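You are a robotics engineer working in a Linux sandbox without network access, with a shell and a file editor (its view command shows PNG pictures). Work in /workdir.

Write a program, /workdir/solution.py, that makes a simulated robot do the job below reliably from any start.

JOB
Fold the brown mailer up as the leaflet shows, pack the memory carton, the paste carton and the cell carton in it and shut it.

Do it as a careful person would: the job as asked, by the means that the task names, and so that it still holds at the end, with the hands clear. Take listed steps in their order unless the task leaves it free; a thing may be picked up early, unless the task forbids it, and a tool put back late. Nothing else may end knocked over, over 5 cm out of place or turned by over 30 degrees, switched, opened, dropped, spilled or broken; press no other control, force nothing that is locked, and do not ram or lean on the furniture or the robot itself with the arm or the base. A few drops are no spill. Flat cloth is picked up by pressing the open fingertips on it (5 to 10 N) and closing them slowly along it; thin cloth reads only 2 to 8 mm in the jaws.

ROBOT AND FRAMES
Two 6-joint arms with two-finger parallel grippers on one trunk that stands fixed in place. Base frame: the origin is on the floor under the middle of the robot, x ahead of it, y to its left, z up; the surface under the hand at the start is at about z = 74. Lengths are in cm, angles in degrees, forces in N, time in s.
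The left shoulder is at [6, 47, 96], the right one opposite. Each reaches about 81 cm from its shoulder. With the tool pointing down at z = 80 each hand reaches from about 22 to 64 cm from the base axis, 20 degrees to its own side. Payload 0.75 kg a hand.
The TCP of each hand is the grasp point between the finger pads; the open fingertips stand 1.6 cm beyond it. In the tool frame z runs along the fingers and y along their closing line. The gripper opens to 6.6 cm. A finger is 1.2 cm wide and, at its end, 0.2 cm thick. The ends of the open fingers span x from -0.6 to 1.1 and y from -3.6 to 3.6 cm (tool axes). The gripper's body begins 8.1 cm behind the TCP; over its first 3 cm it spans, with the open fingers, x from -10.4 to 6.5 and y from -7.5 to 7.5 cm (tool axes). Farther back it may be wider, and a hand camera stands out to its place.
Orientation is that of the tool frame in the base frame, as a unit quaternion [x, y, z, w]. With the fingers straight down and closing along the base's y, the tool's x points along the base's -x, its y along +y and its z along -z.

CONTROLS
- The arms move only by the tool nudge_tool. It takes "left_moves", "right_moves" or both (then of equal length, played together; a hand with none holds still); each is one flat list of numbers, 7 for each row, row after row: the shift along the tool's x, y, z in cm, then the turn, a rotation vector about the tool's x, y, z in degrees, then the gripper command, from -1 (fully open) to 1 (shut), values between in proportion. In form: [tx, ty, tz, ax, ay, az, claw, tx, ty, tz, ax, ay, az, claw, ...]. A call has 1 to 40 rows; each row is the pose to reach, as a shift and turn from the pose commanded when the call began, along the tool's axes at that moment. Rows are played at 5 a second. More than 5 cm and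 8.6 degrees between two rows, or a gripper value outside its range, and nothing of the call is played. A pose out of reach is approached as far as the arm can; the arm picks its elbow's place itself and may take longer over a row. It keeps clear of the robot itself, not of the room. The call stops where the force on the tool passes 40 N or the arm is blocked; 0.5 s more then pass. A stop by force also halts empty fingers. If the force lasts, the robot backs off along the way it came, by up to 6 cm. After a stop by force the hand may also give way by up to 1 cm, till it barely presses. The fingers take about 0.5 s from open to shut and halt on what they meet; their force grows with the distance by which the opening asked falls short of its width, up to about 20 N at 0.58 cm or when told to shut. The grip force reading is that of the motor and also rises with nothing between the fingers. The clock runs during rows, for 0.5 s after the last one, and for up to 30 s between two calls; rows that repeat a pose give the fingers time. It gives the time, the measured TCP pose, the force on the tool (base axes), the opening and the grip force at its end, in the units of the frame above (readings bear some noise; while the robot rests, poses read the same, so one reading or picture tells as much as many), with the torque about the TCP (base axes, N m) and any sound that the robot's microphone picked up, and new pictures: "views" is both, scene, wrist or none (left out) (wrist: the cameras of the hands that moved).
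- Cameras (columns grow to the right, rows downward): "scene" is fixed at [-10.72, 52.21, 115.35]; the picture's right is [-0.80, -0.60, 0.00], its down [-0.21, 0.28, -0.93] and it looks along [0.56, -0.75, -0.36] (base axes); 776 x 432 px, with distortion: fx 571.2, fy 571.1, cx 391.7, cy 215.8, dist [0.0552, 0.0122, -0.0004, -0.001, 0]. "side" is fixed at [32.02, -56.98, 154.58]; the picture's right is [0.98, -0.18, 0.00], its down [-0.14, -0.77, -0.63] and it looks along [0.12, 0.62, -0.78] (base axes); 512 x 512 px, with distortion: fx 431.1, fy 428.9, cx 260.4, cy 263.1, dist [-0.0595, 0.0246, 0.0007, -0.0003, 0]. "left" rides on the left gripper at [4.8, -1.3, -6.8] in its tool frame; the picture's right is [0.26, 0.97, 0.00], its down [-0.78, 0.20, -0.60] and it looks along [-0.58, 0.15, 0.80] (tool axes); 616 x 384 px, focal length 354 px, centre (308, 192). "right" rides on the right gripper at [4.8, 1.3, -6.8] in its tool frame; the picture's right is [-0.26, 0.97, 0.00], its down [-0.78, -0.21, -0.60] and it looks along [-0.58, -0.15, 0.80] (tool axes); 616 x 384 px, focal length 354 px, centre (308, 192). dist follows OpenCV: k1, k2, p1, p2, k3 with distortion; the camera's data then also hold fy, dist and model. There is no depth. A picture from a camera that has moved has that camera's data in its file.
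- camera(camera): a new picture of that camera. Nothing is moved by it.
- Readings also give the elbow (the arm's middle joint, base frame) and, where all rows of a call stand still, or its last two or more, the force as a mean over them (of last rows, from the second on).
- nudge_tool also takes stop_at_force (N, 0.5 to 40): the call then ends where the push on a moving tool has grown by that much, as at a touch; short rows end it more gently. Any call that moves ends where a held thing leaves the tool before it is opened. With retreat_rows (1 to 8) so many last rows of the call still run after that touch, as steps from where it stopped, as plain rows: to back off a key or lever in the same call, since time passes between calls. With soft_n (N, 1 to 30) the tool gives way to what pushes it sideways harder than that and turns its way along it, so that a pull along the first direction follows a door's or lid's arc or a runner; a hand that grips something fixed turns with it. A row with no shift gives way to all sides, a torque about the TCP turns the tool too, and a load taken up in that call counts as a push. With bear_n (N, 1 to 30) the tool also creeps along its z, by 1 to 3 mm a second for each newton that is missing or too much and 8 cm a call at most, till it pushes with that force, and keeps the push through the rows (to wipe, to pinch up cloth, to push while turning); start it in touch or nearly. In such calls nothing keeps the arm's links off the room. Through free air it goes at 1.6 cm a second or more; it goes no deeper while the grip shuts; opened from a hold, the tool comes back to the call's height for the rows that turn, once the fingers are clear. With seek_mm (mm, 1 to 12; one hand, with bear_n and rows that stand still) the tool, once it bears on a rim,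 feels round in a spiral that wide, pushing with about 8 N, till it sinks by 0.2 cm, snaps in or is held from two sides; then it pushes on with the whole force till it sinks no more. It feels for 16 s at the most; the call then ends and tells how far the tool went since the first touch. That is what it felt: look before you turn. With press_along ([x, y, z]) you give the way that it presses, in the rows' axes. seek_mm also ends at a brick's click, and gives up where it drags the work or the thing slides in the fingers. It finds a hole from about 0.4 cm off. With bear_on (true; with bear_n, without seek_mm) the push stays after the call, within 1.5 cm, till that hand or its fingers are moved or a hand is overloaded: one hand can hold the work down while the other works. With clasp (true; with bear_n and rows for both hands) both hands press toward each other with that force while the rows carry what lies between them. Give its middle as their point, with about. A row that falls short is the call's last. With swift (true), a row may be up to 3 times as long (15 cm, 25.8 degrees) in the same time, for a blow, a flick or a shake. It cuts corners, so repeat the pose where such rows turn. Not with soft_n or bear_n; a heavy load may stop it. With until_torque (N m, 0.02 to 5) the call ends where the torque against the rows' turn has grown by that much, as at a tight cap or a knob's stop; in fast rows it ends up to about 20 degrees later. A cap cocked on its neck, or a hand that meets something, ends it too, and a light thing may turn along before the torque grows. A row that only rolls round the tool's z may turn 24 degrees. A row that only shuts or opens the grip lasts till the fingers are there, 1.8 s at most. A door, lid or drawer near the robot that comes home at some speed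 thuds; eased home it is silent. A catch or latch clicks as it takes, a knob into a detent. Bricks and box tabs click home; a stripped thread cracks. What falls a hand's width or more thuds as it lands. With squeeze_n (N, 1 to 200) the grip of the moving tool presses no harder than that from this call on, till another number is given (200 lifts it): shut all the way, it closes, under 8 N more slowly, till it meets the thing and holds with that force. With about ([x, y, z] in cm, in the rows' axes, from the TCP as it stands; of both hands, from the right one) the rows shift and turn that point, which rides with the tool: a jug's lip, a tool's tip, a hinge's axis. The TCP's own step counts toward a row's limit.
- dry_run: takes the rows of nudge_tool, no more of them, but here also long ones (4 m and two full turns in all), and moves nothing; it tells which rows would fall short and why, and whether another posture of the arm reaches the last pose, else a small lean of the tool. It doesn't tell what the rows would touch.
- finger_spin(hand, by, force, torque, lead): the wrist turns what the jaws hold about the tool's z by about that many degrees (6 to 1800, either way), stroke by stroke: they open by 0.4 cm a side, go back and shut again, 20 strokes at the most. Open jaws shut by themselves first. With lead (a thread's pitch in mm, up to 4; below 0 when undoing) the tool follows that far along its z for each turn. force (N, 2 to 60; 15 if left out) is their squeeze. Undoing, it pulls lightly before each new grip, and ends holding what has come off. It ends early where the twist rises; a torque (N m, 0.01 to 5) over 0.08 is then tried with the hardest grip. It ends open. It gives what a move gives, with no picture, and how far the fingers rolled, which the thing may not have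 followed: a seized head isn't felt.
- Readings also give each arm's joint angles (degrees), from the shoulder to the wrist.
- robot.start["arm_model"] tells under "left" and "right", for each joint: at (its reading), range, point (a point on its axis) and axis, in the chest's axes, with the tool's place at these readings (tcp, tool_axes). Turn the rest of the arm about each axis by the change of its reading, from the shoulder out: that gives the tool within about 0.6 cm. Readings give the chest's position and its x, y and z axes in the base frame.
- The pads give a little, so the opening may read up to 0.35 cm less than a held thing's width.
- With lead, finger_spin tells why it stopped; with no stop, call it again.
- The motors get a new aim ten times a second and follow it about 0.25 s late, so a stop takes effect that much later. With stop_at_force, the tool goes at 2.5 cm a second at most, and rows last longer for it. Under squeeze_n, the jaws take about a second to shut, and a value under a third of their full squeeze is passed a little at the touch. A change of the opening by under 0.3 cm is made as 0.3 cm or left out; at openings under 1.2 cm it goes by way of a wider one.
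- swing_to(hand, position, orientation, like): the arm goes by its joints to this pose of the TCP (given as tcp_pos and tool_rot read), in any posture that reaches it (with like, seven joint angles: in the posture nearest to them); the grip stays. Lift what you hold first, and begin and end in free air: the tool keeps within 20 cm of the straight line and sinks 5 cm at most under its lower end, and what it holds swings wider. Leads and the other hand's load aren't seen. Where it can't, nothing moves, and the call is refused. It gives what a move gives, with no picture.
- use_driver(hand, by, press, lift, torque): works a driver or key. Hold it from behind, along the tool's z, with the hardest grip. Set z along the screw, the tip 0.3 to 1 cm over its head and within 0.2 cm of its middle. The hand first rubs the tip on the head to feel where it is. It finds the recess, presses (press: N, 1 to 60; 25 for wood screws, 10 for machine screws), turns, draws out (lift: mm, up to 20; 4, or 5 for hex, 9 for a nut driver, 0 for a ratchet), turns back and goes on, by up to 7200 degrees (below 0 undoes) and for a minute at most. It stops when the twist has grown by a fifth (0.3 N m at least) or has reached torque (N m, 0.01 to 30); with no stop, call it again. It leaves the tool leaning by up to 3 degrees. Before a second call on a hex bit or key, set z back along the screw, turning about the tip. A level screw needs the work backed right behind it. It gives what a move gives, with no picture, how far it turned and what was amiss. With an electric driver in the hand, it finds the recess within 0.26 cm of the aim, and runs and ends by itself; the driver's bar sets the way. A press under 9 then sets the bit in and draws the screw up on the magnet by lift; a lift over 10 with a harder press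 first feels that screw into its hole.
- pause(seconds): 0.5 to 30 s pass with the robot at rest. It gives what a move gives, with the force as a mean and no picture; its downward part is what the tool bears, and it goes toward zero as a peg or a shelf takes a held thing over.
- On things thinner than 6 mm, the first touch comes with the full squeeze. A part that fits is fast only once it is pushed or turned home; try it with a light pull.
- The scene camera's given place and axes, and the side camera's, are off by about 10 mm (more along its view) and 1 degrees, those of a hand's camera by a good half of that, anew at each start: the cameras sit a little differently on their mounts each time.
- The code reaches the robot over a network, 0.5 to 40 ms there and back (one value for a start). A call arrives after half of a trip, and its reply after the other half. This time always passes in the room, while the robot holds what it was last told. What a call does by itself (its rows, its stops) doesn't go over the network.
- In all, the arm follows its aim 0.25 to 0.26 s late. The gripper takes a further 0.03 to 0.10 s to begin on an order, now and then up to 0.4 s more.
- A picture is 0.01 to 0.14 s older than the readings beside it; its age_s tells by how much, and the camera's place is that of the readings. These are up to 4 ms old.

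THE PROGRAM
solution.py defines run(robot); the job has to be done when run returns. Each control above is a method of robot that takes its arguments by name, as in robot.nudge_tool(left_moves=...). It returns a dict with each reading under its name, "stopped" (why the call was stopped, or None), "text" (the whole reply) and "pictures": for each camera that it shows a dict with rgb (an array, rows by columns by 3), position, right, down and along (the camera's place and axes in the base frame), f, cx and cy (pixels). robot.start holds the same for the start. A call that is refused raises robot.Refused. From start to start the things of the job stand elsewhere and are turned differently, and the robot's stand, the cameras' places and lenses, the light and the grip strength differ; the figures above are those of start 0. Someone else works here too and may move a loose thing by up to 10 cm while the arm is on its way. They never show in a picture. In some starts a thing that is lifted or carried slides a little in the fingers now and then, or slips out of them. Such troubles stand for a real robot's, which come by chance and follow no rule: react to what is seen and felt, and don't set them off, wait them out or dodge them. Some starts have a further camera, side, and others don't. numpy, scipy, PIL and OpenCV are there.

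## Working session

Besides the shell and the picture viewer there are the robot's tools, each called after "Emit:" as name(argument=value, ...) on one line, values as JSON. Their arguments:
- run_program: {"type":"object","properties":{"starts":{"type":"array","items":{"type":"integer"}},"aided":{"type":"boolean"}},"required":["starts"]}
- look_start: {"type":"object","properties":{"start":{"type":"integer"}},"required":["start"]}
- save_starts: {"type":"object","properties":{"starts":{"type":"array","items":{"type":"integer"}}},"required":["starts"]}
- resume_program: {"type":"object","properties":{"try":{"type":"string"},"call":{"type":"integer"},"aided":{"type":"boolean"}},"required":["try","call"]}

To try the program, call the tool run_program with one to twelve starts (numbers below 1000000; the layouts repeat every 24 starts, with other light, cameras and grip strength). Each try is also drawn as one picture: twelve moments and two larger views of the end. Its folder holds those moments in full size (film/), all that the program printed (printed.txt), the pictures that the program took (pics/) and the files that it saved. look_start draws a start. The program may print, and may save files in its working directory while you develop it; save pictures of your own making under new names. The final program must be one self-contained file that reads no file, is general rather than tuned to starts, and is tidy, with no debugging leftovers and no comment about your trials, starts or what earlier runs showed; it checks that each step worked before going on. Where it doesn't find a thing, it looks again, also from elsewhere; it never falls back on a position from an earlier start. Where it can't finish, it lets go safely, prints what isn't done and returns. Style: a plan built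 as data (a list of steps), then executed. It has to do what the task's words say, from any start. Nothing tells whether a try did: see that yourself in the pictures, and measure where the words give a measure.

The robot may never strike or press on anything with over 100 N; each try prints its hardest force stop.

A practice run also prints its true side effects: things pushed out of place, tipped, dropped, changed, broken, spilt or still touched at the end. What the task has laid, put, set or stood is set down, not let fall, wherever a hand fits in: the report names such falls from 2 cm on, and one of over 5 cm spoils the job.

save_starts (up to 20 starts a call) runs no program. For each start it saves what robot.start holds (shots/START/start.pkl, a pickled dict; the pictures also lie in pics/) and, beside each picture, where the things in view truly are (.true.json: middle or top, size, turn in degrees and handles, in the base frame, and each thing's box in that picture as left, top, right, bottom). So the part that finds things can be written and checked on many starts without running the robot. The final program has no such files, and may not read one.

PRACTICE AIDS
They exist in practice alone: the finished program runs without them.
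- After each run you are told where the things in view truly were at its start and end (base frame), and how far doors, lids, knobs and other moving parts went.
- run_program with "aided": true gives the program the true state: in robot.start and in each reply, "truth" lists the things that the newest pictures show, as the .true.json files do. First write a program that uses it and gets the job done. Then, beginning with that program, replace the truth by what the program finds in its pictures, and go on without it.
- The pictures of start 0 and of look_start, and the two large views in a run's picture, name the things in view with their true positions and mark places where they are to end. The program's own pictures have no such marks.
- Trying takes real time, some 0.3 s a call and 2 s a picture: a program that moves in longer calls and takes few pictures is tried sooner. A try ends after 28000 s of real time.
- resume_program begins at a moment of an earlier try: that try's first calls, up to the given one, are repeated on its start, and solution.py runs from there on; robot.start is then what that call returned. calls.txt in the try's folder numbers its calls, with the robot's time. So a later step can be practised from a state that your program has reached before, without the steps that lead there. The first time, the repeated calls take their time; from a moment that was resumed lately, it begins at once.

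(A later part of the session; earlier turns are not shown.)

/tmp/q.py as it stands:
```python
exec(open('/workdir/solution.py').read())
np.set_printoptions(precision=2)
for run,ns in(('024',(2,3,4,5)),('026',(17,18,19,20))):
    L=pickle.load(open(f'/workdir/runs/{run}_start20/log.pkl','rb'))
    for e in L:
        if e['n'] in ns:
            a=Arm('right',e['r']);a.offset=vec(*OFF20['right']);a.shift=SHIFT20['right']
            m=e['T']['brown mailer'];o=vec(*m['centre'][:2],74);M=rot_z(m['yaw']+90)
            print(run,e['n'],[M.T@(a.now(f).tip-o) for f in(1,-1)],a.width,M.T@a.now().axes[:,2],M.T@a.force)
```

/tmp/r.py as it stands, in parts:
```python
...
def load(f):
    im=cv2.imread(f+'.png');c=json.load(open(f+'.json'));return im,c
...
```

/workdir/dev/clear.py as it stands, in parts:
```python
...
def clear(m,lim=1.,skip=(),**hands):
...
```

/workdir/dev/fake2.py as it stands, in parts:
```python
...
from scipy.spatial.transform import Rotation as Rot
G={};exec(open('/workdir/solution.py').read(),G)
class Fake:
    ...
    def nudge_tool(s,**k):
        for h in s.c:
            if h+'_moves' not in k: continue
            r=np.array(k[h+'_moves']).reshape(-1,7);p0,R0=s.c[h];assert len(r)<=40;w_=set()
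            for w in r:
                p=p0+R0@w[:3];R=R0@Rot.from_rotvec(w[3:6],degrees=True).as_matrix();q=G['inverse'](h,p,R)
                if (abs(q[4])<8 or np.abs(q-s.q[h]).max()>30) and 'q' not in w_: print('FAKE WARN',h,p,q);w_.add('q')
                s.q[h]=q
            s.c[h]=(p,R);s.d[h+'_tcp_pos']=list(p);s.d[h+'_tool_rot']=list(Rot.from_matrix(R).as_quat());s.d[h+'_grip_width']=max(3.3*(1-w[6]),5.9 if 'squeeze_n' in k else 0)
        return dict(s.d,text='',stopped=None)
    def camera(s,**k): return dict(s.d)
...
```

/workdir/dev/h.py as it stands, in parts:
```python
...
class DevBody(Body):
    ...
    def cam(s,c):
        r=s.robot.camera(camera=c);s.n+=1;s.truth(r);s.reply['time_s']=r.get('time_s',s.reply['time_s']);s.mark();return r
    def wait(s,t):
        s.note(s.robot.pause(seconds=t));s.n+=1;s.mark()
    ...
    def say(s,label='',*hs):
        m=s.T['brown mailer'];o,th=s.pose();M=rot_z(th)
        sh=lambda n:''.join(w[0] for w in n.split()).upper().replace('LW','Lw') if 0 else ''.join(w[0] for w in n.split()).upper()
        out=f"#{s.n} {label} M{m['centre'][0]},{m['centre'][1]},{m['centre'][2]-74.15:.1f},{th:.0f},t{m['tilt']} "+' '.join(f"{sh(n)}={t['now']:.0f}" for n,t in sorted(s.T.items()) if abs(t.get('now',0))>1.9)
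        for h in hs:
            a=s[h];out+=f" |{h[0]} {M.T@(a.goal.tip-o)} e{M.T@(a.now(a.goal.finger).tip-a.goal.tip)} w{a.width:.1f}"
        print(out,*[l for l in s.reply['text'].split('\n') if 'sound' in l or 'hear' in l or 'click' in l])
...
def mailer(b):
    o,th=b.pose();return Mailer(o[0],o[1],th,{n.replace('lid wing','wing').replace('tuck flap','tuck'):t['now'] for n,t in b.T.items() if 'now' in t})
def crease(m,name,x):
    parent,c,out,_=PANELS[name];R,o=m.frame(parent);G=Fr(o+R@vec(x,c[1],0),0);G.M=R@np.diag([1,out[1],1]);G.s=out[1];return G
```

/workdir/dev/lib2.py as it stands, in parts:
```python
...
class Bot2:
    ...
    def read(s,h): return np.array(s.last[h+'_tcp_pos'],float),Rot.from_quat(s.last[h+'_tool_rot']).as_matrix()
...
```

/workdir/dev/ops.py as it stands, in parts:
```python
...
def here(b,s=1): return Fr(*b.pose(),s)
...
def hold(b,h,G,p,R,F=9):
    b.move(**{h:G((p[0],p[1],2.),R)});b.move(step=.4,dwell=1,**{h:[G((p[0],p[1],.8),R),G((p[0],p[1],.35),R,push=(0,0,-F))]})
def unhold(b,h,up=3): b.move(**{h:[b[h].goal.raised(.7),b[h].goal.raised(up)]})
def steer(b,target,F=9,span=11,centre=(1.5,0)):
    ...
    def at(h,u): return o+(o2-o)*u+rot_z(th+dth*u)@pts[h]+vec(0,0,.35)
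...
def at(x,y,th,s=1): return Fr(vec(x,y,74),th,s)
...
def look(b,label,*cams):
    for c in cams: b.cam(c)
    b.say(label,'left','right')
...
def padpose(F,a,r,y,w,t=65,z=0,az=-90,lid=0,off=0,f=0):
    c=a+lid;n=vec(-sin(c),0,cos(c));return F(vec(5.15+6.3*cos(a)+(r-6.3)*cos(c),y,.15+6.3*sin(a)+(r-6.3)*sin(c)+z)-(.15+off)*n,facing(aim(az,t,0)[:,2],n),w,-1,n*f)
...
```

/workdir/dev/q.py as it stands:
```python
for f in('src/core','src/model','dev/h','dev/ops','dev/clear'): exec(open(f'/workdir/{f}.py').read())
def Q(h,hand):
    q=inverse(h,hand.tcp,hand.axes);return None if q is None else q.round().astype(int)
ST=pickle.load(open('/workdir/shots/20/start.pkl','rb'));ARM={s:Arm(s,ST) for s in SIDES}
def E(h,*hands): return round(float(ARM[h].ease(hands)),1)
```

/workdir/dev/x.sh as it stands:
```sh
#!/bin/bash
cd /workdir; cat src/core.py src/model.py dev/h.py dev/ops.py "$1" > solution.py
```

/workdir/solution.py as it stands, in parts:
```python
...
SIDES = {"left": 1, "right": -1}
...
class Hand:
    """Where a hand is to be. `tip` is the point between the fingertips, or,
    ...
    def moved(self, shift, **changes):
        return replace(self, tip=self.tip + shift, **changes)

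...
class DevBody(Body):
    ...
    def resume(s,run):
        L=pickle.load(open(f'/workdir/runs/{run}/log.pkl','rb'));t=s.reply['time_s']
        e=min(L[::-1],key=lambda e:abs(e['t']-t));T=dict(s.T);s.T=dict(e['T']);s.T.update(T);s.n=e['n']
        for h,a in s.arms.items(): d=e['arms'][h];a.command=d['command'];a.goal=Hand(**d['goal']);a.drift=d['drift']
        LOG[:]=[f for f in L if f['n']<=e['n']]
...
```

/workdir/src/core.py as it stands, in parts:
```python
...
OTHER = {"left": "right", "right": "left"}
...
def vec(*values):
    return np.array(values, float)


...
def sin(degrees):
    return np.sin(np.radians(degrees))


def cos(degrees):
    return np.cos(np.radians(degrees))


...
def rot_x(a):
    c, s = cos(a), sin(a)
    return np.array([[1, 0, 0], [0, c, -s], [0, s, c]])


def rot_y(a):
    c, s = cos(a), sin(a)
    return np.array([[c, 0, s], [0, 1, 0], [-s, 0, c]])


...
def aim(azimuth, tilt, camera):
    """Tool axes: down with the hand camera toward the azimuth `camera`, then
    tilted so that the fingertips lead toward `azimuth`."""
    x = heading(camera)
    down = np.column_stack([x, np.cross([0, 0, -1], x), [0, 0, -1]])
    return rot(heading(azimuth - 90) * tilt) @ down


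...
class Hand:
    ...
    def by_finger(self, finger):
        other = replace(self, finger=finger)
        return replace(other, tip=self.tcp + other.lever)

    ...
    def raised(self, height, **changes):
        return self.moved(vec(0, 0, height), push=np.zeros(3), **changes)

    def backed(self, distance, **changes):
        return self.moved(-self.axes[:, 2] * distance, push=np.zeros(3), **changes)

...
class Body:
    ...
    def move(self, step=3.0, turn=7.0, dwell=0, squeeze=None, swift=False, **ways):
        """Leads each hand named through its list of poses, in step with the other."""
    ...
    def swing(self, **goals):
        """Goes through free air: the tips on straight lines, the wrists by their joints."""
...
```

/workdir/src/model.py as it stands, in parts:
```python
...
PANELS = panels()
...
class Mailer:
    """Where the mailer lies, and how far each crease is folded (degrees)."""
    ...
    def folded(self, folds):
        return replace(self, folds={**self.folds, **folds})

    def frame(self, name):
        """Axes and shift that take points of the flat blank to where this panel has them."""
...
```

```bash
cd /workdir; cat >> dev/ops.py <<'EOF'
def scoop2(b,h,name,x,L,lean=0,top=44,y=-.4):
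    G=crease(mailer(b),name,x)
    S=lambda a,w,z=0,F=0,shut=False:G((0,y,.3+z),aim(90,a,180) if not lean else rot_x(a)@rot_y(-lean)@aim(90,0,180),w,-1,(0,0,-F),shut)
    b.swing(**{h:S(-3,6.6,6)})
    b.move(**{h:S(-3,6.6,1.5)});b.move(step=.3,dwell=2,**{h:[S(-3,6.6,.6),S(-3,6.6,F=8)]})
    b.move(dwell=6,squeeze=5,**{h:S(-3,L-y,F=8,shut=True)});w0=b[h].width
    try: b.move(turn=7.5,**{h:S(top,L-y,F=8,shut=True)})
    except Stopped as e: print(e)
    b.say(f'scoop w0={w0}',h)
    g=b[h].goal.by_finger(-G.s);g=replace(g,width=6.6,shut=False)
    b.move(squeeze=200,**{h:[g.raised(1),g.raised(1),g.raised(6)]});b.cam(h);b.say('rest')
def earlift(b,h,ear,wall,x,pre,a0=16,t=40,L=4.55,top=65):
    m=mailer(b);G=crease(m,ear,x);e=90-t
    def R(u=1): return aim(-90,t,180)@rot_y(pre*u)
    E=lambda a:vec(0,L*cos(a),.15+L*sin(a));z=aim(-90,t,180)[:,2];d=(E(a0)[2]-.3)/cos(t)
    P=lambda a,w,out=0,up=0,d=d:G(E(a)+z*d+vec(0,out,up),R(),w,1)
    b.swing(**{h:P(a0,3.3,2.2,6)});b.move(**{h:P(a0,3.3,2.2,1.5)});b.move(step=.7,**{h:[P(a0,3.3,2.2,.3),P(a0,3.3,1.2),P(a0,3.3,-.3)]+[P(a,3.3) for a in(25,35)]});b.say('under',h)
    g=lambda a,w=.3,shut=True,f=0:(lambda k:replace(k,push=m.folded({wall:a}).frame(wall)[0][:,2]*f))(crease(m.folded({wall:a}),ear,x)((0,1.9*cos(e),.15+1.9*sin(e)),R(),w,shut=shut))
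    b.move(step=.8,**{h:g(0,2,False)});b.move(squeeze=200,dwell=3,**{h:g(0)});b.say('pinch',h)
    b.move(dwell=1,**{h:[g(a,f=4) for a in np.linspace(7,top,9)]});b.say('lifted',h)
    a=.57*(top-14);b.move(**{h:[g(u,f=4*(u-a)/(top-a)) for u in np.linspace(top,a,6)]});o=g(a,2.5,False)
    b.move(**{h:[o,o,o.backed(4),o.backed(4).raised(5)]});b.cam(h);b.say('rest')
EOF
cat > /tmp/j.py <<'EOF'
def job(b):
    steer(b,(42,-12,0));b.cam('right')
    scoop2(b,'right','right back ear',8,4.55,10);scoop2(b,'right','right front ear',-8,4.55)
    F=here(b);R=aim(-80,40,10);b.swing(left=F((-1.5,1,6),R));hold(b,'left',F,(-1.5,1),R,14)
    earlift(b,'right','right back ear','back wall',8.2,25);earlift(b,'right','right front ear','front wall',-8.2,-25);b.cam('scene')
EOF
dev/x.sh /tmp/j.py; python3 dev/fake2.py 20 | cut -c1-110; python3 - <<'EOF'
exec(open('/workdir/dev/q.py').read())
print((aim(-90,40,180)@rot_y(25))[:,2],(rot_y(-10)@aim(90,0,180))[:,2])
EOF
```

```text
#4 steer M42,-12,0.0,0,t0  |l [ 0.3 10.9  0.3] e[ 0.5  1.  -1.4] w0.0 |r [  2.7 -10.9   0.3] e[ 1.  -2.  -0.9]
#5 up M42,-12,0.0,0,t0 
#11 scoop w0=5.9 M42,-12,0.0,0,t0  |r [ 8.  -8.1  0.3] e[-1.5 -1.1 -0.3] w0.0
#13 rest M42,-12,0.0,0,t0 
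#18 scoop w0=5.9 M42,-12,0.0,0,t0  |r [-8.  -8.1  0.3] e[-0.7 -1.4  0.6] w0.0
#20 rest M42,-12,0.0,0,t0 
#26 under M42,-12,0.0,0,t0  |r [  8.2 -11.3   1.7] e[0.2 0.2 0.8] w3.3
#28 pinch M42,-12,0.0,0,t0  |r [ 8.2 -9.7  1.6] e[ 0.1  0.1 -0.3] w5.9
#29 lifted M42,-12,0.0,0,t0  |r [ 5.1 -9.7  3.5] e[-1.   1.1  0.5] w0.0
#32 rest M42,-12,0.0,0,t0 
#35 under M42,-12,0.0,0,t0  |r [ -8.2 -11.3   1.7] e[0.2 0.3 0.5] w3.3
#37 pinch M42,-12,0.0,0,t0  |r [-8.2 -9.7  1.6] e[ 0.2  0.2 -0.1] w5.9
#38 lifted M42,-12,0.0,0,t0  |r [-5.1 -9.7  3.5] e[1.4 0.1 0.3] w0.0
#41 rest M42,-12,0.0,0,t0 
[-0.4 -0.6 -0.7] [ 0.2  0.  -1. ]
```

Emit:
run_program(starts=[20], aided=true)

```text
start 20: the program ran to its end; ended at 36 s after 21 calls; force stops 0; side effects: none; picture: runs/043_start20/film.png
truly, at the start (base frame, cm): brown mailer middle [34.5, -7.5, 74.1], turned -103.0 degrees; memory carton middle [42.7, 19.2, 74.8], turned -171.0 degrees; brown mailer inside top [34.9, -7.6, 74.3], turned -103.0 degrees; paste carton middle [67.5, 13.2, 74.9], turned 131.0 degrees; cell carton middle [48.7, 9.3, 74.8], turned 88.0 degrees; brown mailer back wall middle [42.6, -9.3, 74.1], turned to -0.0 degrees (shut 90.0, open 0.0); brown mailer front wall middle [26.5, -5.7, 74.1], turned to 0.0 degrees (shut 90.0, open 0.0); brown mailer right outer wall middle [31.9, -19.3, 74.1], turned to -0.0 degrees (shut 90.0, open 0.0); brown mailer right back ear middle [40.1, -19.8, 74.1], turned to 0.0 degrees (shut 90.0, open 0.0); brown mailer right front ear middle [24.2, -16.3, 74.1], turned to -0.0 degrees (shut 90.0, open 0.0); brown mailer right wall top middle [31.2, -22.7, 74.1], turned to -0.0 degrees (shut 90.0, open 0.0); brown mailer left outer wall middle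 [37.1, 4.2, 74.1], turned to -0.0 degrees (shut 90.0, open 0.0); brown mailer left back ear middle [44.8, 1.2, 74.1], turned to 0.0 degrees (shut 90.0, open 0.0); brown mailer left front ear middle [28.9, 4.7, 74.1], turned to -0.0 degrees (shut 90.0, open 0.0); brown mailer lid middle [50.6, -11.1, 74.1], turned to -0.0 degrees (shut 90.0, open 0.0); brown mailer right inner wall middle [30.4, -26.0, 74.1], turned to -0.0 degrees (shut 90.0, open 0.0)
truly, at the end (base frame, cm): brown mailer middle [42.5, -11.0, 74.2], turned -92.0 degrees; memory carton middle [42.7, 19.2, 74.8], turned -171.0 degrees; brown mailer inside top [42.9, -11.0, 74.3], turned -92.0 degrees; paste carton middle [67.5, 13.2, 74.9], turned 131.0 degrees; cell carton middle [49.8, 9.3, 74.8], turned 90.0 degrees; brown mailer right front ear middle [33.9, -21.2, 74.9], turned to 18.8 degrees (shut 90.0, open 0.0); brown mailer left outer wall middle [43.0, 1.0, 74.2], turned to -0.0 degrees (shut 90.0, open 0.0); brown mailer left front ear middle [34.8, 0.1, 74.2], turned to 0.1 degrees (shut 90.0, open 0.0); brown mailer left wall top middle [43.2, 4.5, 74.2], turned to 0.6 degrees (shut 90.0, open 0.0); brown mailer front wall middle [34.2, -10.6, 74.2], turned to 0.0 degrees (shut 90.0, open 0.0); brown mailer right outer wall middle [42.0, -23.0, 74.2], turned to 0.2 degrees (shut 90.0, open 0.0); brown mailer left back ear middle [51.1, -0.6, 74.2], turned to 0.1 degrees (shut 90.0, open 0.0); brown mailer right wall top middle [41.8, -26.4, 74.2], turned to 0.7 degrees (shut 90.0, open 0.0); brown mailer back wall middle [50.8, -11.3, 74.2], turned to -0.1 degrees (shut 90.0, open 0.0); brown mailer left inner wall middle [43.3, 7.9, 74.2], turned to 0.1 degrees (shut 90.0, open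 0.0); brown mailer right inner wall middle [41.7, -29.8, 74.2], turned to -0.0 degrees (shut 90.0, open 0.0)
truly, parts that move: brown mailer back wall turns from 90 (shut) to 0 (open) degrees: -0 at the start, -0.1 to -0 on the way, -0.1 at the end; brown mailer front wall turns from 90 (shut) to 0 (open) degrees: 0 at the start, 0 to 0.1 on the way, 0 at the end; brown mailer right outer wall turns from 90 (shut) to 0 (open) degrees: -0 at the start, -0 to 0.2 on the way, 0.2 at the end; brown mailer right back ear turns from 90 (shut) to 0 (open) degrees: 0 at the start, 0 to 15 on the way, 15 at the end; brown mailer right front ear turns from 90 (shut) to 0 (open) degrees: -0 at the start, -0 to 46.3 on the way, 18.8 at the end; brown mailer right wall top turns from 90 (shut) to 0 (open) degrees: -0 at the start, -0 to 0.8 on the way, 0.7 at the end; brown mailer left outer wall turns from 90 (shut) to 0 (open) degrees: -0 at the start, -0 to 0.1 on the way, -0 at the end; brown mailer left back ear turns from 90 (shut) to 0 (open) degrees: 0 at the start, 0 to 0.1 on the way, 0.1 at the end
#4 steer M42.2,-11.6,-0.1,-2,t0  |l [-0.3 10.5  0.3] e[0.7 0.4 0.1] w0.0 |r [  2.9 -11.2   0.3] e[ 0.4 -0.3  0.1] w0.0
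#5 up M42.1,-11.6,0.0,-2,t0 
#11 scoop w0=5.1 M41.9,-11.9,0.0,-3,t0 RBE=15 |r [ 8.3 -7.6  0.3] e[-0.8 -0.4  0.1] w1.6
#13 rest M42.2,-11.4,0.0,-2,t0 RBE=15
#18 scoop w0=4.75 M42.4,-11.3,0.0,-2,t0 RBE=15 RFE=46 |r [-8.2 -8.2  0.3] e[-0.2 -0.1  0.1] w4.5
#20 rest M42.5,-11.0,0.0,-2,t0 RBE=15 RFE=19
FAILED out of reach
#21 fail M42.5,-11.0,0.0,-2,t0 RBE=15 RFE=19 |l [-0.9  6.   6.1] e[0. 0. 0.] w0.0 |r [-8.3 -8.5  6.3] e[ 0.  0. -0.] w6.6
```

```bash
cd /workdir; python3 - <<'EOF'
exec(open('/workdir/dev/q.py').read())
L=pickle.load(open('runs/043_start20/log.pkl','rb'))
print(L[-1]['r']['text'][:700]);print(L[-2]['r']['left_joint angles'],L[-1]['r']['left_joint angles'])
F=at(42.5,-11,-2);print(Q('left',F((-1.5,1,6),aim(-80,40,10))))
EOF
tail -2 runs/043_start20/calls.txt | cut -c1-300
```

```text
time_s: 36.2
left_tcp_pos: [41.09, -4.96, 81.5]
left_tool_rot: [0.625, 0.732, -0.148, 0.228]
left_wrist_force: [-8.1, 11.3, 2.9]
left_wrist_torque: [-0.15, -0.16, 0.12]
left_grip_width: 0.0
left_gripper_force: 15.2
left_joint angles: [52.6, 47.1, 0.0, 69.8, 19.2, 34.8, -41.6]
left_elbow: [21.8, 26.3, 112.12]
left hand out of reach, approached as far as the arm can: row 13 (row 13: the arm would meet the other arm; short by 0.4 cm and 8.0 degrees)
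right_tcp_pos: [33.8, -20.1, 83.07]
right_tool_rot: [-0.002, 0.937, -0.35, -0.004]
right_wrist_force: [1.8, 2.1, -5.7]
right_wrist_torque: [0.2, -0.01, 0.0]
right_grip_width: 6.59
right_gripper_force: 0.1
right_joint angles: [55.1, 40.4, 0.0, 83.8, 
[51.2, 43.4, 0.0, 73.9, 9.8, 38.1, 38.9] [52.6, 47.1, 0.0, 69.8, 19.2, 34.8, -41.6]
[  53   52   64   35   33 -144]
20 33.1 s camera
21 36.2 s nudge_tool
```

```bash
cd /workdir; python3 - <<'EOF'
s=open('dev/fake2.py').read()
s=s.replace("G={};exec(open('/workdir/solution.py').read(),G)","G={};exec(open('/workdir/solution.py').read(),G);exec(open('/workdir/dev/clear.py').read(),G)\nfrom scipy.spatial import cKDTree")
s=s.replace("        for h in s.c:\n            if h+","        path={h:[(*s.c[h],s.d[h+'_grip_width'])] for h in s.c}\n        for h in s.c:\n            if h+")
s=s.replace("                s.q[h]=q\n","                s.q[h]=q;path[h].append((p,R,3.3*(1-w[6])))\n")
s=s.replace("        return dict(s.d,text=''","""        worst=(9,)
        for i in range(1,max(map(len,path.values())),2):
            P={}
            for h,v in path.items():
                p,R,w=v[min(i,len(v)-1)];g=G['Hand'](p,R,w);P[h]=G['gparts'](h,g.moved(g.lever))
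            d,j=cKDTree(np.vstack(list(P['left'].values()))).query(np.vstack(list(P['right'].values())));nm=lambda h,i:[k for k,v in P[h].items() for _ in v][i]
            worst=min(worst,(round(d.min(),1),nm('left',j[d.argmin()]),nm('right',d.argmin()),i))
        if worst[0]<3: print('FAKE ARMS',*worst)
        return dict(s.d,text=''""")
open('dev/fake2.py','w').write(s)
EOF
cat >> dev/ops.py <<'EOF'
def park(b,h):
    g=b[h].goal;b.swing(**{h:Hand(vec(37,SIDES[h]*27-7,90),aim(-SIDES[h]*90,15,180),g.width)})
EOF
cat > /tmp/j.py <<'EOF'
def job(b):
    b.resume('043_start20');park(b,'right')
    F=here(b);R=aim(-80,45,10);b.swing(left=F((-1.5,1,6),R));hold(b,'left',F,(-1.5,1),R,14)
    earlift(b,'right','right back ear','back wall',8.2,25,15);earlift(b,'right','right front ear','front wall',-8.2,-25,18);b.cam('scene')
EOF
dev/x.sh /tmp/j.py; python3 dev/fake2.py 20 043 20 | grep -v '^#'
```

```text
(no output)
```

Emit:
resume_program(try="043_start20", call=20, aided=true)

```text
start 20: the program ran to its end; ended at 81 s after 23 calls; force stops 0; side effects: wj mailer is still touched; picture: runs/044_start20/film.png
truly, at the start (base frame, cm): brown mailer middle [34.5, -7.5, 74.1], turned -103.0 degrees; memory carton middle [42.7, 19.2, 74.8], turned -171.0 degrees; brown mailer inside top [34.9, -7.6, 74.3], turned -103.0 degrees; paste carton middle [67.5, 13.2, 74.9], turned 131.0 degrees; cell carton middle [48.7, 9.3, 74.8], turned 88.0 degrees; brown mailer back wall middle [42.6, -9.3, 74.1], turned to -0.0 degrees (shut 90.0, open 0.0); brown mailer front wall middle [26.5, -5.7, 74.1], turned to 0.0 degrees (shut 90.0, open 0.0); brown mailer right outer wall middle [31.9, -19.3, 74.1], turned to -0.0 degrees (shut 90.0,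 open 0.0); brown mailer right back ear middle [40.1, -19.8, 74.1], turned to 0.0 degrees (shut 90.0, open 0.0); brown mailer right front ear middle [24.2, -16.3, 74.1], turned to -0.0 degrees (shut 90.0, open 0.0); brown mailer right wall top middle [31.2, -22.7, 74.1], turned to -0.0 degrees (shut 90.0, open 0.0); brown mailer left outer wall middle [37.1, 4.2, 74.1], turned to -0.0 degrees (shut 90.0, open 0.0); brown mailer left back ear middle [44.8, 1.2, 74.1], turned to 0.0 degrees (shut 90.0, open 0.0); brown mailer left front ear middle [28.9, 4.7, 74.1], turned to -0.0 degrees (shut 90.0, open 0.0); brown mailer lid middle [50.6, -11.1, 74.1], turned to -0.0 degrees (shut 90.0, open 0.0); brown mailer right inner wall middle [30.4, -26.0, 74.1], turned to -0.0 degrees (shut 90.0, open 0.0)
truly, at the end (base frame, cm): brown mailer middle [42.4, -10.8, 74.1], turned -93.0 degrees; memory carton middle [42.7, 19.2, 74.8], turned -171.0 degrees; brown mailer inside top [42.8, -10.9, 74.3], turned -93.0 degrees; paste carton middle [67.5, 13.2, 74.9], turned 131.0 degrees; cell carton middle [49.8, 9.3, 74.8], turned 90.0 degrees; brown mailer front wall middle [34.6, -10.5, 75.7], turned to 30.0 degrees (shut 90.0, open 0.0); brown mailer left outer wall middle [43.0, 1.2, 74.2], turned to 0.3 degrees (shut 90.0, open 0.0); brown mailer back wall middle [50.4, -11.2, 75.5], turned to 26.1 degrees (shut 90.0, open 0.0); brown mailer left front ear middle [35.2, 0.2, 75.7], turned to 0.1 degrees (shut 90.0, open 0.0); brown mailer right front ear middle [34.7, -21.1, 76.5], turned to 24.9 degrees (shut 90.0, open 0.0); brown mailer left back ear middle [50.8, -0.4, 75.5], turned to 0.1 degrees (shut 90.0, open 0.0); brown mailer left wall top middle [43.1, 4.6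, 74.2], turned to 0.5 degrees (shut 90.0, open 0.0); brown mailer right outer wall middle [41.9, -22.8, 74.2], turned to 0.2 degrees (shut 90.0, open 0.0); brown mailer right wall top middle [41.8, -26.3, 74.2], turned to 0.7 degrees (shut 90.0, open 0.0); brown mailer right inner wall middle [41.6, -29.7, 74.2], turned to -0.0 degrees (shut 90.0, open 0.0); brown mailer right back ear middle [49.4, -21.7, 76.3], turned to 25.6 degrees (shut 90.0, open 0.0)
truly, parts that move: brown mailer back wall turns from 90 (shut) to 0 (open) degrees: -0 at the start, -0.1 to 64.1 on the way, 26.1 at the end; brown mailer front wall turns from 90 (shut) to 0 (open) degrees: 0 at the start, 0 to 65.2 on the way, 30 at the end; brown mailer right outer wall turns from 90 (shut) to 0 (open) degrees: -0 at the start, -0 to 0.2 on the way, 0.2 at the end; brown mailer right back ear turns from 90 (shut) to 0 (open) degrees: 0 at the start, 0 to 48.9 on the way, 25.6 at the end; brown mailer right front ear turns from 90 (shut) to 0 (open) degrees: -0 at the start, -0 to 51.1 on the way, 24.9 at the end; brown mailer right wall top turns from 90 (shut) to 0 (open) degrees: -0 at the start, -0 to 0.8 on the way, 0.7 at the end; brown mailer left outer wall turns from 90 (shut) to 0 (open) degrees: -0 at the start, -0 to 0.4 on the way, 0.3 at the end; brown mailer left back ear turns from 90 (shut) to 0 (open) degrees: 0 at the start, 0 to 0.1 on the way, 0.1 at the end
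#27 under M42.5,-10.9,-0.1,-2,t0 RBE=29 RFE=19 |r [  8.2 -11.4   1.7] e[-0.3 -0.1 -0.6] w3.3
#29 pinch M42.5,-10.9,-0.1,-2,t0 RBE=48 RFE=19 |r [ 8.2 -9.7  1.6] e[ 0.1 -0.  -0. ] w0.2
#30 lifted M42.4,-10.9,-0.1,-3,t0 BW=64 RBE=49 RFE=19 |r [ 5.4 -9.6  3.5] e[ 0.  -0.   0.3] w0.2
#33 rest M42.4,-10.9,-0.1,-3,t0 BW=26 RBE=26 RFE=19
#36 under M42.4,-10.9,-0.1,-3,t0 BW=26 RBE=26 RFE=37 |r [ -8.2 -11.2   1.5] e[0.  0.1 0.1] w3.3
#38 pinch M42.4,-10.9,-0.1,-3,t0 BW=26 RBE=26 RFE=51 |r [-8.2 -9.7  1.6] e[0.2 0.  0.1] w0.2
#39 lifted M42.6,-10.7,-0.1,-1,t0 BW=26 FW=65 RBE=26 RFE=49 |r [-5.7 -9.7  3.5] e[ 0.5  0.1 -0.1] w0.2
#42 rest M42.4,-10.8,-0.1,-3,t0 BW=26 FW=30 RBE=26 RFE=25
```

```bash
cd /workdir; cat >> dev/ops.py <<'EOF'
def backsweep(b,r=18.,y=3.5,top=149):
    m=mailer(b);F=here(b,-1);a0=m.folds['back wall']
    P=lambda a,f=0,y=y,off=0:padpose(F,a,r+1.2*a/140,y,5,65,az=np.interp(a,[30,90,150],[-70,-85,-110]),f=f,off=off)
    b.swing(right=P(a0,0,12,2).raised(4));b.move(right=[P(a0,0,11,2),P(a0,0,y,2),P(a0+8)]);b.say('fork','right')
    b.move(right=[P(a,min(1.3,(a-a0)/30)) for a in np.linspace(a0+15,top,12)]);look(b,'over','right')
    b.move(right=[P(a,max(0,(a-85)/60)) for a in np.linspace(top-9,74,8)]+[P(74,off=2),P(74,0,12,2)]);look(b,'rest','right')
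def frontpose(F,a,y=6,f=0,off=0,t=22,cam=90):
    p=vec(-5.15-6.22*cos(a)-.45,y,.15+6.22*sin(a)-1.3) if a<=90 else vec(-5.15-4.9*cos(a)-.45*sin(a),y,.15+4.9*sin(a)-.35*cos(a))
    return F(p+vec(-off,0,0),aim(0,t,cam),push=f*vec(sin(a),0,cos(a)))
def frontsweep(b,top=143):
    m=mailer(b);F=here(b);a0=m.folds['front wall'];S=lambda *a,**k:frontpose(F,*a,**k)
    b.swing(right=S(a0,off=1).raised(7));b.move(right=S(a0,off=1))
    b.move(right=[S(a,f=min(4,(a-a0)/9)) for a in np.linspace(a0,top,12)],dwell=1);look(b,'over','left')
    b.move(right=[S(a,f=(a-75)/17) for a in (130,115,100,85)]+[S(72,off=1)]);look(b,'rest','left')
    b.move(right=[S(a,f=(a-75)/17) for a in (85,100,115,130,143)]+[S(155,f=9),S(168,f=14)],dwell=3);look(b,'hard','left')
    b.move(right=[S(155,f=5)]+[S(a,f=(a-75)/17) for a in (143,130,115,100,85)]+[S(72,off=1)]);look(b,'rest','left');b.wait(20);look(b,'later','left','scene')
EOF
cat > /tmp/j.py <<'EOF'
def job(b):
    b.resume('044_start20');unhold(b,'left',5)
    F=here(b);R=aim(-90,40,180);b.swing(left=F((2,13,5),R));hold(b,'left',F,(2,13),R,16)
    backsweep(b);park(b,'right');frontsweep(b)
EOF
dev/x.sh /tmp/j.py; python3 dev/fake2.py 20 044 42 | grep -v '^#';cat > /tmp/a.py <<'EOF'
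exec(open('/workdir/dev/q.py').read())
P=(42.4,-10.8,-3);m=Mailer(*P,{'back wall':26,'front wall':30,'right back ear':26,'right front ear':25});F=at(*P);FR=at(*P,-1);Lh=F((2,13,.35),aim(-90,40,180))
for a in(30,90,120,145):
    h=padpose(FR,a,18+1.2*a/140,3.5,5,65,az=np.interp(a,[30,90,150],[-70,-85,-110]));print(a,E('right',h),clear(m.folded({'back wall':a}),skip=PANELS,left=Lh,right=h))
m=m.folded({'back wall':74,'lid':6})
for a in(30,90,140,165):
    h=frontpose(F,a);print(a,E('right',h),Q('right',h),clear(m.folded({'front wall':a,'right front ear':0}),skip=PANELS,left=Lh,right=h))
EOF
python3 /tmp/a.py
```

```text
FAILED the right arm can't reach [30.7 -4.2 83. ]
30 1.0 rfin+/tuck:-0.1 rfin+/L:0.1
90 1.0 rfin+/tuck:-0.1 lrail/left wing:0.7
120 1.0 
145 1.0 
30 -0.3 [  68   39   91  -30   46 -179] 
90 0.1 [ 62  39  85 -26  50 171] 
140 0.2 [ 58  43  79 -26  49 166] lrail/rcube:2.2
165 0.3 [ 56  46  77 -26  48 166] lrail/rcube:1.8
```

```bash
cd /workdir; sed -i 's/t=22,cam=90/t=22,cam=180/' dev/ops.py; dev/x.sh /tmp/j.py; python3 dev/fake2.py 20 044 42 | grep -v '^#'; python3 /tmp/a.py | tail -4
```

```text
FAKE ARMS 2.7 rail rail 9
30 1.0 [ 67  40  90 -29  46  90] 
90 1.0 [ 61  39  83 -26  50  80] 
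140 1.0 [ 57  44  78 -25  50  75] 
165 1.0 [ 56  47  76 -25  49  75] lrail/rrail:2.2
```

```bash
cd /workdir; sed -i 's/def frontpose(F,a,y=6/def frontpose(F,a,y=5/' dev/ops.py; sed -i 's/aim(-90,40,180)/aim(-90,43,180)/' /tmp/j.py; dev/x.sh /tmp/j.py; python3 dev/fake2.py 20 044 42 | grep -v '^#'
```

```text
(no output)
```

Emit:
resume_program(try="044_start20", call=42, aided=true)

```text
start 20: the program ran to its end; ended at 123 s after 18 calls; force stops 1, the hardest at 40 N; side effects: wj mailer front is still touched; wj mailer left side is still touched; picture: runs/045_start20/film.png
truly, at the start (base frame, cm): brown mailer middle [34.5, -7.5, 74.1], turned -103.0 degrees; memory carton middle [42.7, 19.2, 74.8], turned -171.0 degrees; brown mailer inside top [34.9, -7.6, 74.3], turned -103.0 degrees; paste carton middle [67.5, 13.2, 74.9], turned 131.0 degrees; cell carton middle [48.7, 9.3, 74.8], turned 88.0 degrees; brown mailer back wall middle [42.6, -9.3, 74.1], turned to -0.0 degrees (shut 90.0, open 0.0); brown mailer front wall middle [26.5, -5.7, 74.1], turned to 0.0 degrees (shut 90.0, open 0.0); brown mailer right outer wall middle [31.9, -19.3, 74.1], turned to -0.0 degrees (shut 90.0, open 0.0); brown mailer right back ear middle [40.1, -19.8, 74.1], turned to 0.0 degrees (shut 90.0, open 0.0); brown mailer right front ear middle [24.2, -16.3, 74.1], turned to -0.0 degrees (shut 90.0, open 0.0); brown mailer right wall top middle [31.2, -22.7, 74.1], turned to -0.0 degrees (shut 90.0, open 0.0); brown mailer left outer wall middle [37.1, 4.2, 74.1], turned to -0.0 degrees (shut 90.0, open 0.0); brown mailer left back ear middle [44.8, 1.2, 74.1], turned to 0.0 degrees (shut 90.0, open 0.0); brown mailer left front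 ear middle [28.9, 4.7, 74.1], turned to -0.0 degrees (shut 90.0, open 0.0); brown mailer lid middle [50.6, -11.1, 74.1], turned to -0.0 degrees (shut 90.0, open 0.0); brown mailer right inner wall middle [30.4, -26.0, 74.1], turned to -0.0 degrees (shut 90.0, open 0.0)
truly, at the end (base frame, cm): brown mailer middle [43.7, -10.5, 74.1], turned -89.0 degrees; memory carton middle [42.7, 19.2, 74.8], turned -171.0 degrees; brown mailer inside top [44.1, -10.5, 74.3], turned -89.0 degrees; paste carton middle [67.5, 13.2, 74.9], turned 131.0 degrees; cell carton middle [49.9, 9.4, 74.8], turned 92.0 degrees; brown mailer left wall top middle [43.4, 5.0, 74.2], turned to 1.2 degrees (shut 90.0, open 0.0); brown mailer left outer wall middle [43.4, 1.5, 74.1], turned to -0.0 degrees (shut 90.0, open 0.0); brown mailer left inner wall middle [43.3, 8.4, 74.2], turned to 0.0 degrees (shut 90.0, open 0.0); brown mailer front wall middle [40.9, -10.6, 76.1], turned to 141.1 degrees (shut 90.0, open 0.0); brown mailer left back ear middle [50.1, 0.3, 76.8], turned to -1.4 degrees (shut 90.0, open 0.0); brown mailer left front ear middle [40.4, 0.1, 76.4], turned to -11.2 degrees (shut 90.0, open 0.0); brown mailer back wall middle [50.3, -10.4, 77.0], turned to 62.5 degrees (shut 90.0, open 0.0); brown mailer left lid wing middle [53.3, -0.4, 84.4], turned to -4.0 degrees (shut 90.0, open 0.0); brown mailer lid middle [53.3, -10.4, 84.5], turned to 8.4 degrees (shut 90.0, open 0.0); brown mailer right front ear middle [40.8, -21.3, 76.4], turned to -11.0 degrees (shut 90.0, open 0.0); brown mailer right back ear middle [49.8, -21.1, 77.1], turned to 15.4 degrees (shut 90.0, open 0.0)
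truly, parts that move: brown mailer back wall turns from 90 (shut) to 0 (open) degrees: -0 at the start, -0.1 to 64.4 on the way, 62.5 at the end; brown mailer front wall turns from 90 (shut) to 0 (open) degrees: 0 at the start, 0 to 141.1 on the way, 141.1 at the end; brown mailer right outer wall turns from 90 (shut) to 0 (open) degrees: -0 at the start, -0.3 to 0.2 on the way, 0 at the end; brown mailer right back ear turns from 90 (shut) to 0 (open) degrees: 0 at the start, 0 to 48.9 on the way, 15.4 at the end; brown mailer right front ear turns from 90 (shut) to 0 (open) degrees: -0 at the start, -11 to 51.1 on the way, -11 at the end; brown mailer right wall top turns from 90 (shut) to 0 (open) degrees: -0 at the start, -0 to 1.3 on the way, 1.3 at the end; brown mailer left outer wall turns from 90 (shut) to 0 (open) degrees: -0 at the start, -0.1 to 1.6 on the way, -0 at the end; brown mailer left back ear turns from 90 (shut) to 0 (open) degrees: 0 at the start, -1.7 to 0.1 on the way, -1.4 at the end
#49 fork M42.4,-10.8,0.2,-3,t2 BW=36 FW=30 RBE=26 RFE=25 |r [20.5 -3.2 10.2] e[-0.  -0.3 -0.7] w5.0
#51 over M42.4,-10.8,0.2,-3,t1 BW=36 FW=30 LLW=-4 L=26 RBE=26 RFE=25 TF=2 |l [ 1.9 12.9  0.3] e[-0.1  0.2  0. ] w0.0 |r [-11.2  -3.8  10.2] e[-0.2 -0.1  0.1] w5.0
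#53 rest M42.4,-10.8,0.0,-3,t0 BW=64 FW=30 LLW=-4 L=9 RBE=15 RFE=25 |l [ 1.9 12.9  0.3] e[-0.1  0.2  0. ] w0.0 |r [ 12.6 -11.9  17.5] e[-0.2  0.2 -0.3] w5.0
#58 over M42.5,-10.7,0.0,-2,t1 BW=64 FW=139 LFE=-5 LLW=-4 L=9 RBE=15 |l [ 2.  12.8  0.3] e[-0.   0.2 -0. ] w0.0 |r [-1.5  4.9  3.4] e[ 0.1 -0.   0.3] w0.0
#60 rest M42.5,-10.7,-0.1,-2,t0 BW=64 FW=70 LLW=-4 L=9 RBE=15 RFE=8 |l [ 2.  12.8  0.3] e[-0.1  0.2 -0. ] w0.0 |r [-8.5  5.   4.8] e[-0.  -0.1 -0.2] w0.0
FAILED stopped in row 10 (right hand): the force on the tool passed its limit at 40 N (the readings are from after the stop); the commanded pose is now the measured one
#61 fail M43.7,-10.5,-0.1,1,t0 BW=62 FW=141 LFE=-11 LLW=-4 L=8 RBE=15 RFE=-11 |l [ 1.5 12.5  0.3] e[0.3 0.5 0.1] w0.0 |r [-1.6  4.9  3.4] e[0. 0. 0.] w0.0
```

```bash
cd /workdir
cat >> dev/ops.py <<'EOF'
def earpose(F,end,a,r=3.,z=2.8,t=48,f=0,cam=180,cx=5.8,off=.55):
    return F((end*(cx-r*sin(a)+off*cos(a)),8.5+r*cos(a)+.3*sin(a),z),aim(-90,t,cam),push=f*vec(-end*cos(a),-sin(a),0))
def earfold(b,h,end,top=145):
    F=here(b,SIDES[h]);S=lambda a,**k:earpose(F,end,a,**k)
    b.swing(**{h:S(0,r=8,off=3).raised(4)});b.move(**{h:[S(0,r=7,off=2.5),S(0,off=2.2)]})
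    b.move(step=1.2,**{h:[S(a,f=1.5) for a in(0,20,40,60)]});look(b,'60',OTHER[h])
    b.move(step=1.2,dwell=2,**{h:[S(a,f=1.5) for a in np.linspace(75,top,6)]});look(b,'over',OTHER[h],h)
    b.move(step=1.2,**{h:[S(a) for a in(125,105,85,65)]+[S(65).backed(4)]});look(b,'rest',h)
EOF
cat > /tmp/j.py <<'EOF'
def job(b):
    b.resume('045_start20');F=here(b);S=lambda *a,**k:frontpose(F,*a,**k)
    b.move(right=S(141,f=6));b.wait(30);look(b,'held','left')
    b.move(right=[S(a,f=(a-75)/17) for a in (130,115,100,85)]+[S(70,off=1)]);look(b,'rest','left');b.wait(20);look(b,'later','left')
    b.move(right=b['right'].goal.raised(6));park(b,'right');unhold(b,'left',12)
    R=aim(-90,38,0);b.swing(left=F((-.7,2,.3),R).backed(14).raised(3));b.move(left=F((-.7,2,2),R).backed(4));hold(b,'left',F,(-.7,2),R,14)
    earfold(b,'right',1);earfold(b,'right',-1);b.cam('scene')
EOF
dev/x.sh /tmp/j.py; python3 dev/fake2.py 20 045 61 | grep -v '^#';cat > /tmp/a.py <<'EOF'
exec(open('/workdir/dev/q.py').read())
P=(43.7,-10.5,1);m=Mailer(*P,{'back wall':64,'front wall':70,'lid':8,'right inner wall':18});F=at(*P);FR=at(*P,-1);Lh=F((-.7,2,.35),aim(-90,38,0));print(E('left',Lh),Q('left',Lh))
for end,nm in((1,'back'),(-1,'front')):
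  for a in(0,60,100,145):
    h=earpose(FR,end,a);print(a,E('right',h),Q('right',h),clear(m.folded({f'right {nm} ear':a,nm+' wall':[64,88,80,62][(0,60,100,145).index(a)]}),skip=PANELS,left=Lh,right=h))
EOF
python3 /tmp/a.py
```

```text
0.6 [  49   61   56   39   38 -156]
0 1.0 [ 11  45  92  64  54 -35] rfin+/RBE:0.2 rfin-/RBE:0.2
60 1.0 [ 14  41 100  68  51 -38] lcube/left wing:-0.5 lcube/L:-0.4 lcube/LBE:-0.1 lcube/BW:0.0 rrail/right wing:0.1
100 1.0 [ 17  41 100  70  50 -38] rbody/right wing:0.0 rfin+/right wing:0.1 lcube/LBE:0.4 lcube/BW:0.6 lcube/L:0.7 lcube/left wing:0.7
145 1.0 [ 19  43  96  69  49 -35] rmount/right wing:0.9
0 1.0 [ 15  32 124  81  47 -56] rfin+/RFE:0.3 rfin-/RFE:0.3
60 1.0 [ 16  34 117  78  47 -50] lbody/LFE:0.7
100 1.0 [ 19  36 114  78  46 -47] 
145 1.0 [ 22  35 114  81  45 -47] 
```

Emit:
resume_program(try="045_start20", call=61, aided=true)

```text
refused: call: 1 to 60 in that try
```

```bash
cd /workdir; sed -i "s/b.move(right=S(141,f=6));b.wait(30)/b.move(right=[S(a,f=(a-70)\/17) for a in (85,100,115,130,141)]);b.wait(30)/" /tmp/j.py; dev/x.sh /tmp/j.py; python3 dev/fake2.py 20 045 60 | grep -v '^#'
```

```text
(no output)
```

Emit:
resume_program(try="045_start20", call=60, aided=true)

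```text
start 20: the program ran to its end; ended at 211 s after 33 calls; force stops 1, the hardest at 40 N; side effects: none; picture: runs/046_start20/film.png
truly, at the start (base frame, cm): brown mailer middle [34.5, -7.5, 74.1], turned -103.0 degrees; memory carton middle [42.7, 19.2, 74.8], turned -171.0 degrees; brown mailer inside top [34.9, -7.6, 74.3], turned -103.0 degrees; paste carton middle [67.5, 13.2, 74.9], turned 131.0 degrees; cell carton middle [48.7, 9.3, 74.8], turned 88.0 degrees; brown mailer back wall middle [42.6, -9.3, 74.1], turned to -0.0 degrees (shut 90.0, open 0.0); brown mailer front wall middle [26.5, -5.7, 74.1], turned to 0.0 degrees (shut 90.0, open 0.0); brown mailer right outer wall middle [31.9, -19.3, 74.1], turned to -0.0 degrees (shut 90.0, open 0.0); brown mailer right back ear middle [40.1, -19.8, 74.1], turned to 0.0 degrees (shut 90.0, open 0.0); brown mailer right front ear middle [24.2, -16.3, 74.1], turned to -0.0 degrees (shut 90.0, open 0.0); brown mailer right wall top middle [31.2, -22.7, 74.1], turned to -0.0 degrees (shut 90.0, open 0.0); brown mailer left outer wall middle [37.1, 4.2, 74.1], turned to -0.0 degrees (shut 90.0, open 0.0); brown mailer left back ear middle [44.8, 1.2, 74.1], turned to 0.0 degrees (shut 90.0, open 0.0); brown mailer left front ear middle [28.9, 4.7, 74.1], turned to -0.0 degrees (shut 90.0, open 0.0); brown mailer lid middle [50.6, -11.1, 74.1], turned to -0.0 degrees (shut 90.0, open 0.0); brown mailer right inner wall middle [30.4, -26.0, 74.1], turned to -0.0 degrees (shut 90.0, open 0.0)
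truly, at the end (base frame, cm): brown mailer middle [44.9, -4.8, 74.1], turned -83.0 degrees; memory carton middle [42.7, 19.5, 74.8], turned -173.0 degrees; brown mailer inside top [45.3, -4.7, 74.3], turned -83.0 degrees; paste carton middle [67.5, 13.2, 74.9], turned 131.0 degrees; cell carton middle [50.7, 11.6, 74.8], turned 80.0 degrees; brown mailer front wall middle [39.2, -5.5, 77.2], turned to 79.0 degrees (shut 90.0, open 0.0); brown mailer right front ear middle [40.8, -16.1, 77.2], turned to 8.3 degrees (shut 90.0, open 0.0); brown mailer back wall middle [51.6, -3.9, 76.9], turned to 58.7 degrees (shut 90.0, open 0.0); brown mailer right outer wall middle [46.4, -16.7, 74.2], turned to 0.0 degrees (shut 90.0, open 0.0); brown mailer right wall top middle [46.8, -20.2, 74.2], turned to 0.8 degrees (shut 90.0, open 0.0); brown mailer right back ear middle [52.1, -14.6, 77.1], turned to 21.3 degrees (shut 90.0, open 0.0); brown mailer right inner wall middle [47.2, -23.5, 74.3], turned to 0.9 degrees (shut 90.0, open 0.0); brown mailer left front ear middle [37.8, 5.2, 77.1], turned to -1.0 degrees (shut 90.0, open 0.0); brown mailer left outer wall middle [43.4, 7.1, 74.1], turned to -0.0 degrees (shut 90.0, open 0.0); brown mailer lid middle [55.2, -3.5, 84.1], turned to 7.8 degrees (shut 90.0, open 0.0); brown mailer left back ear middle [50.2, 6.7, 76.7], turned to -0.3 degrees (shut 90.0, open 0.0)
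truly, parts that move: brown mailer back wall turns from 90 (shut) to 0 (open) degrees: -0 at the start, -0 to 64.4 on the way, 58.7 at the end; brown mailer front wall turns from 90 (shut) to 0 (open) degrees: 0 at the start, 0 to 141.1 on the way, 79 at the end; brown mailer right outer wall turns from 90 (shut) to 0 (open) degrees: -0 at the start, -0.3 to 0.2 on the way, 0 at the end; brown mailer right back ear turns from 90 (shut) to 0 (open) degrees: 0 at the start, 0 to 25.6 on the way, 21.3 at the end; brown mailer right front ear turns from 90 (shut) to 0 (open) degrees: -0 at the start, -11 to 24.9 on the way, 8.3 at the end; brown mailer right wall top turns from 90 (shut) to 0 (open) degrees: -0 at the start, -0 to 1.3 on the way, 0.8 at the end; brown mailer left outer wall turns from 90 (shut) to 0 (open) degrees: -0 at the start, -0.1 to 1.6 on the way, -0 at the end; brown mailer left back ear turns from 90 (shut) to 0 (open) degrees: 0 at the start, -1.7 to 0.1 on the way, -0.3 at the end
#64 held M45.3,-10.6,-0.1,7,t0 BW=61 FW=138 LFE=-4 LLW=-4 L=8 RBE=15 RFE=-5 |l [ 1.2 12.6  0.3] e[0.4 0.5 0.1] w0.0 |r [-2.7  5.4  3.5] e[ 0.9 -0.6  0. ] w0.0
#66 rest M45.3,-10.6,-0.1,7,t0 BW=61 FW=79 LLW=-4 L=8 RBE=15 |l [ 1.2 12.6  0.3] e[0.3 0.5 0.1] w0.0 |r [-9.7  6.2  4.7] e[-0.2 -0.1 -0.3] w0.0
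#68 later M45.3,-10.6,-0.1,7,t0 BW=61 FW=79 LLW=-4 L=8 RBE=15 |l [ 1.2 12.6  0.3] e[0.3 0.5 0.1] w0.0 |r [-9.7  6.2  4.7] e[-0.2 -0.2  0. ] w0.0
#79 60 M42.6,-8.5,-0.1,-3,t0 BW=61 FW=79 LLW=-4 L=8 RBE=23 |l [0.4 0.  0.3] e[0.9 0.4 0.9] w0.0 |r [  8.  -11.5   2.8] e[-0.9  0.7 -0.3] w0.0
#82 over M41.9,-6.3,0.0,-2,t0 BW=61 FW=79 LLW=-4 L=8 RBE=22 |l [ 1.1 -2.2  0.3] e[0.9 0.4 0.9] w0.0 |r [ 8.1 -9.7  2.8] e[0.1 0.2 0.3] w0.0
#84 rest M41.8,-6.2,-0.1,-3,t0 BW=60 FW=78 LLW=-4 L=8 RBE=22 |l [ 1.3 -2.2  0.3] e[0.8 0.4 0.8] w0.0 |r [  9.2 -16.5   5.5] e[-0.4  0.1 -0.4] w0.0
#88 60 M44.0,-5.1,-0.1,4,t0 BW=59 FW=79 LLW=-4 L=8 RBE=21 RFE=11 |l [-1.3 -3.3  0.3] e[0.9 0.4 0.8] w0.0 |r [ -7.  -10.7   2.8] e[0.1 0.3 0.4] w0.0
#91 over M44.8,-4.7,-0.1,6,t0 BW=59 FW=79 LLW=-4 L=8 RBE=21 RFE=8 |l [-2.2 -3.6  0.3] e[0.9 0.3 0.8] w0.0 |r [-7.7 -6.7  2.8] e[-0.8  0.5  0. ] w0.0
#93 rest M44.9,-4.8,-0.1,7,t0 BW=59 FW=79 LLW=-4 L=8 RBE=21 RFE=8 |l [-2.4 -3.4  0.3] e[0.9 0.3 0.8] w0.0 |r [ -8.8 -13.3   5.5] e[-0.3  0.2  0. ] w0.0
```

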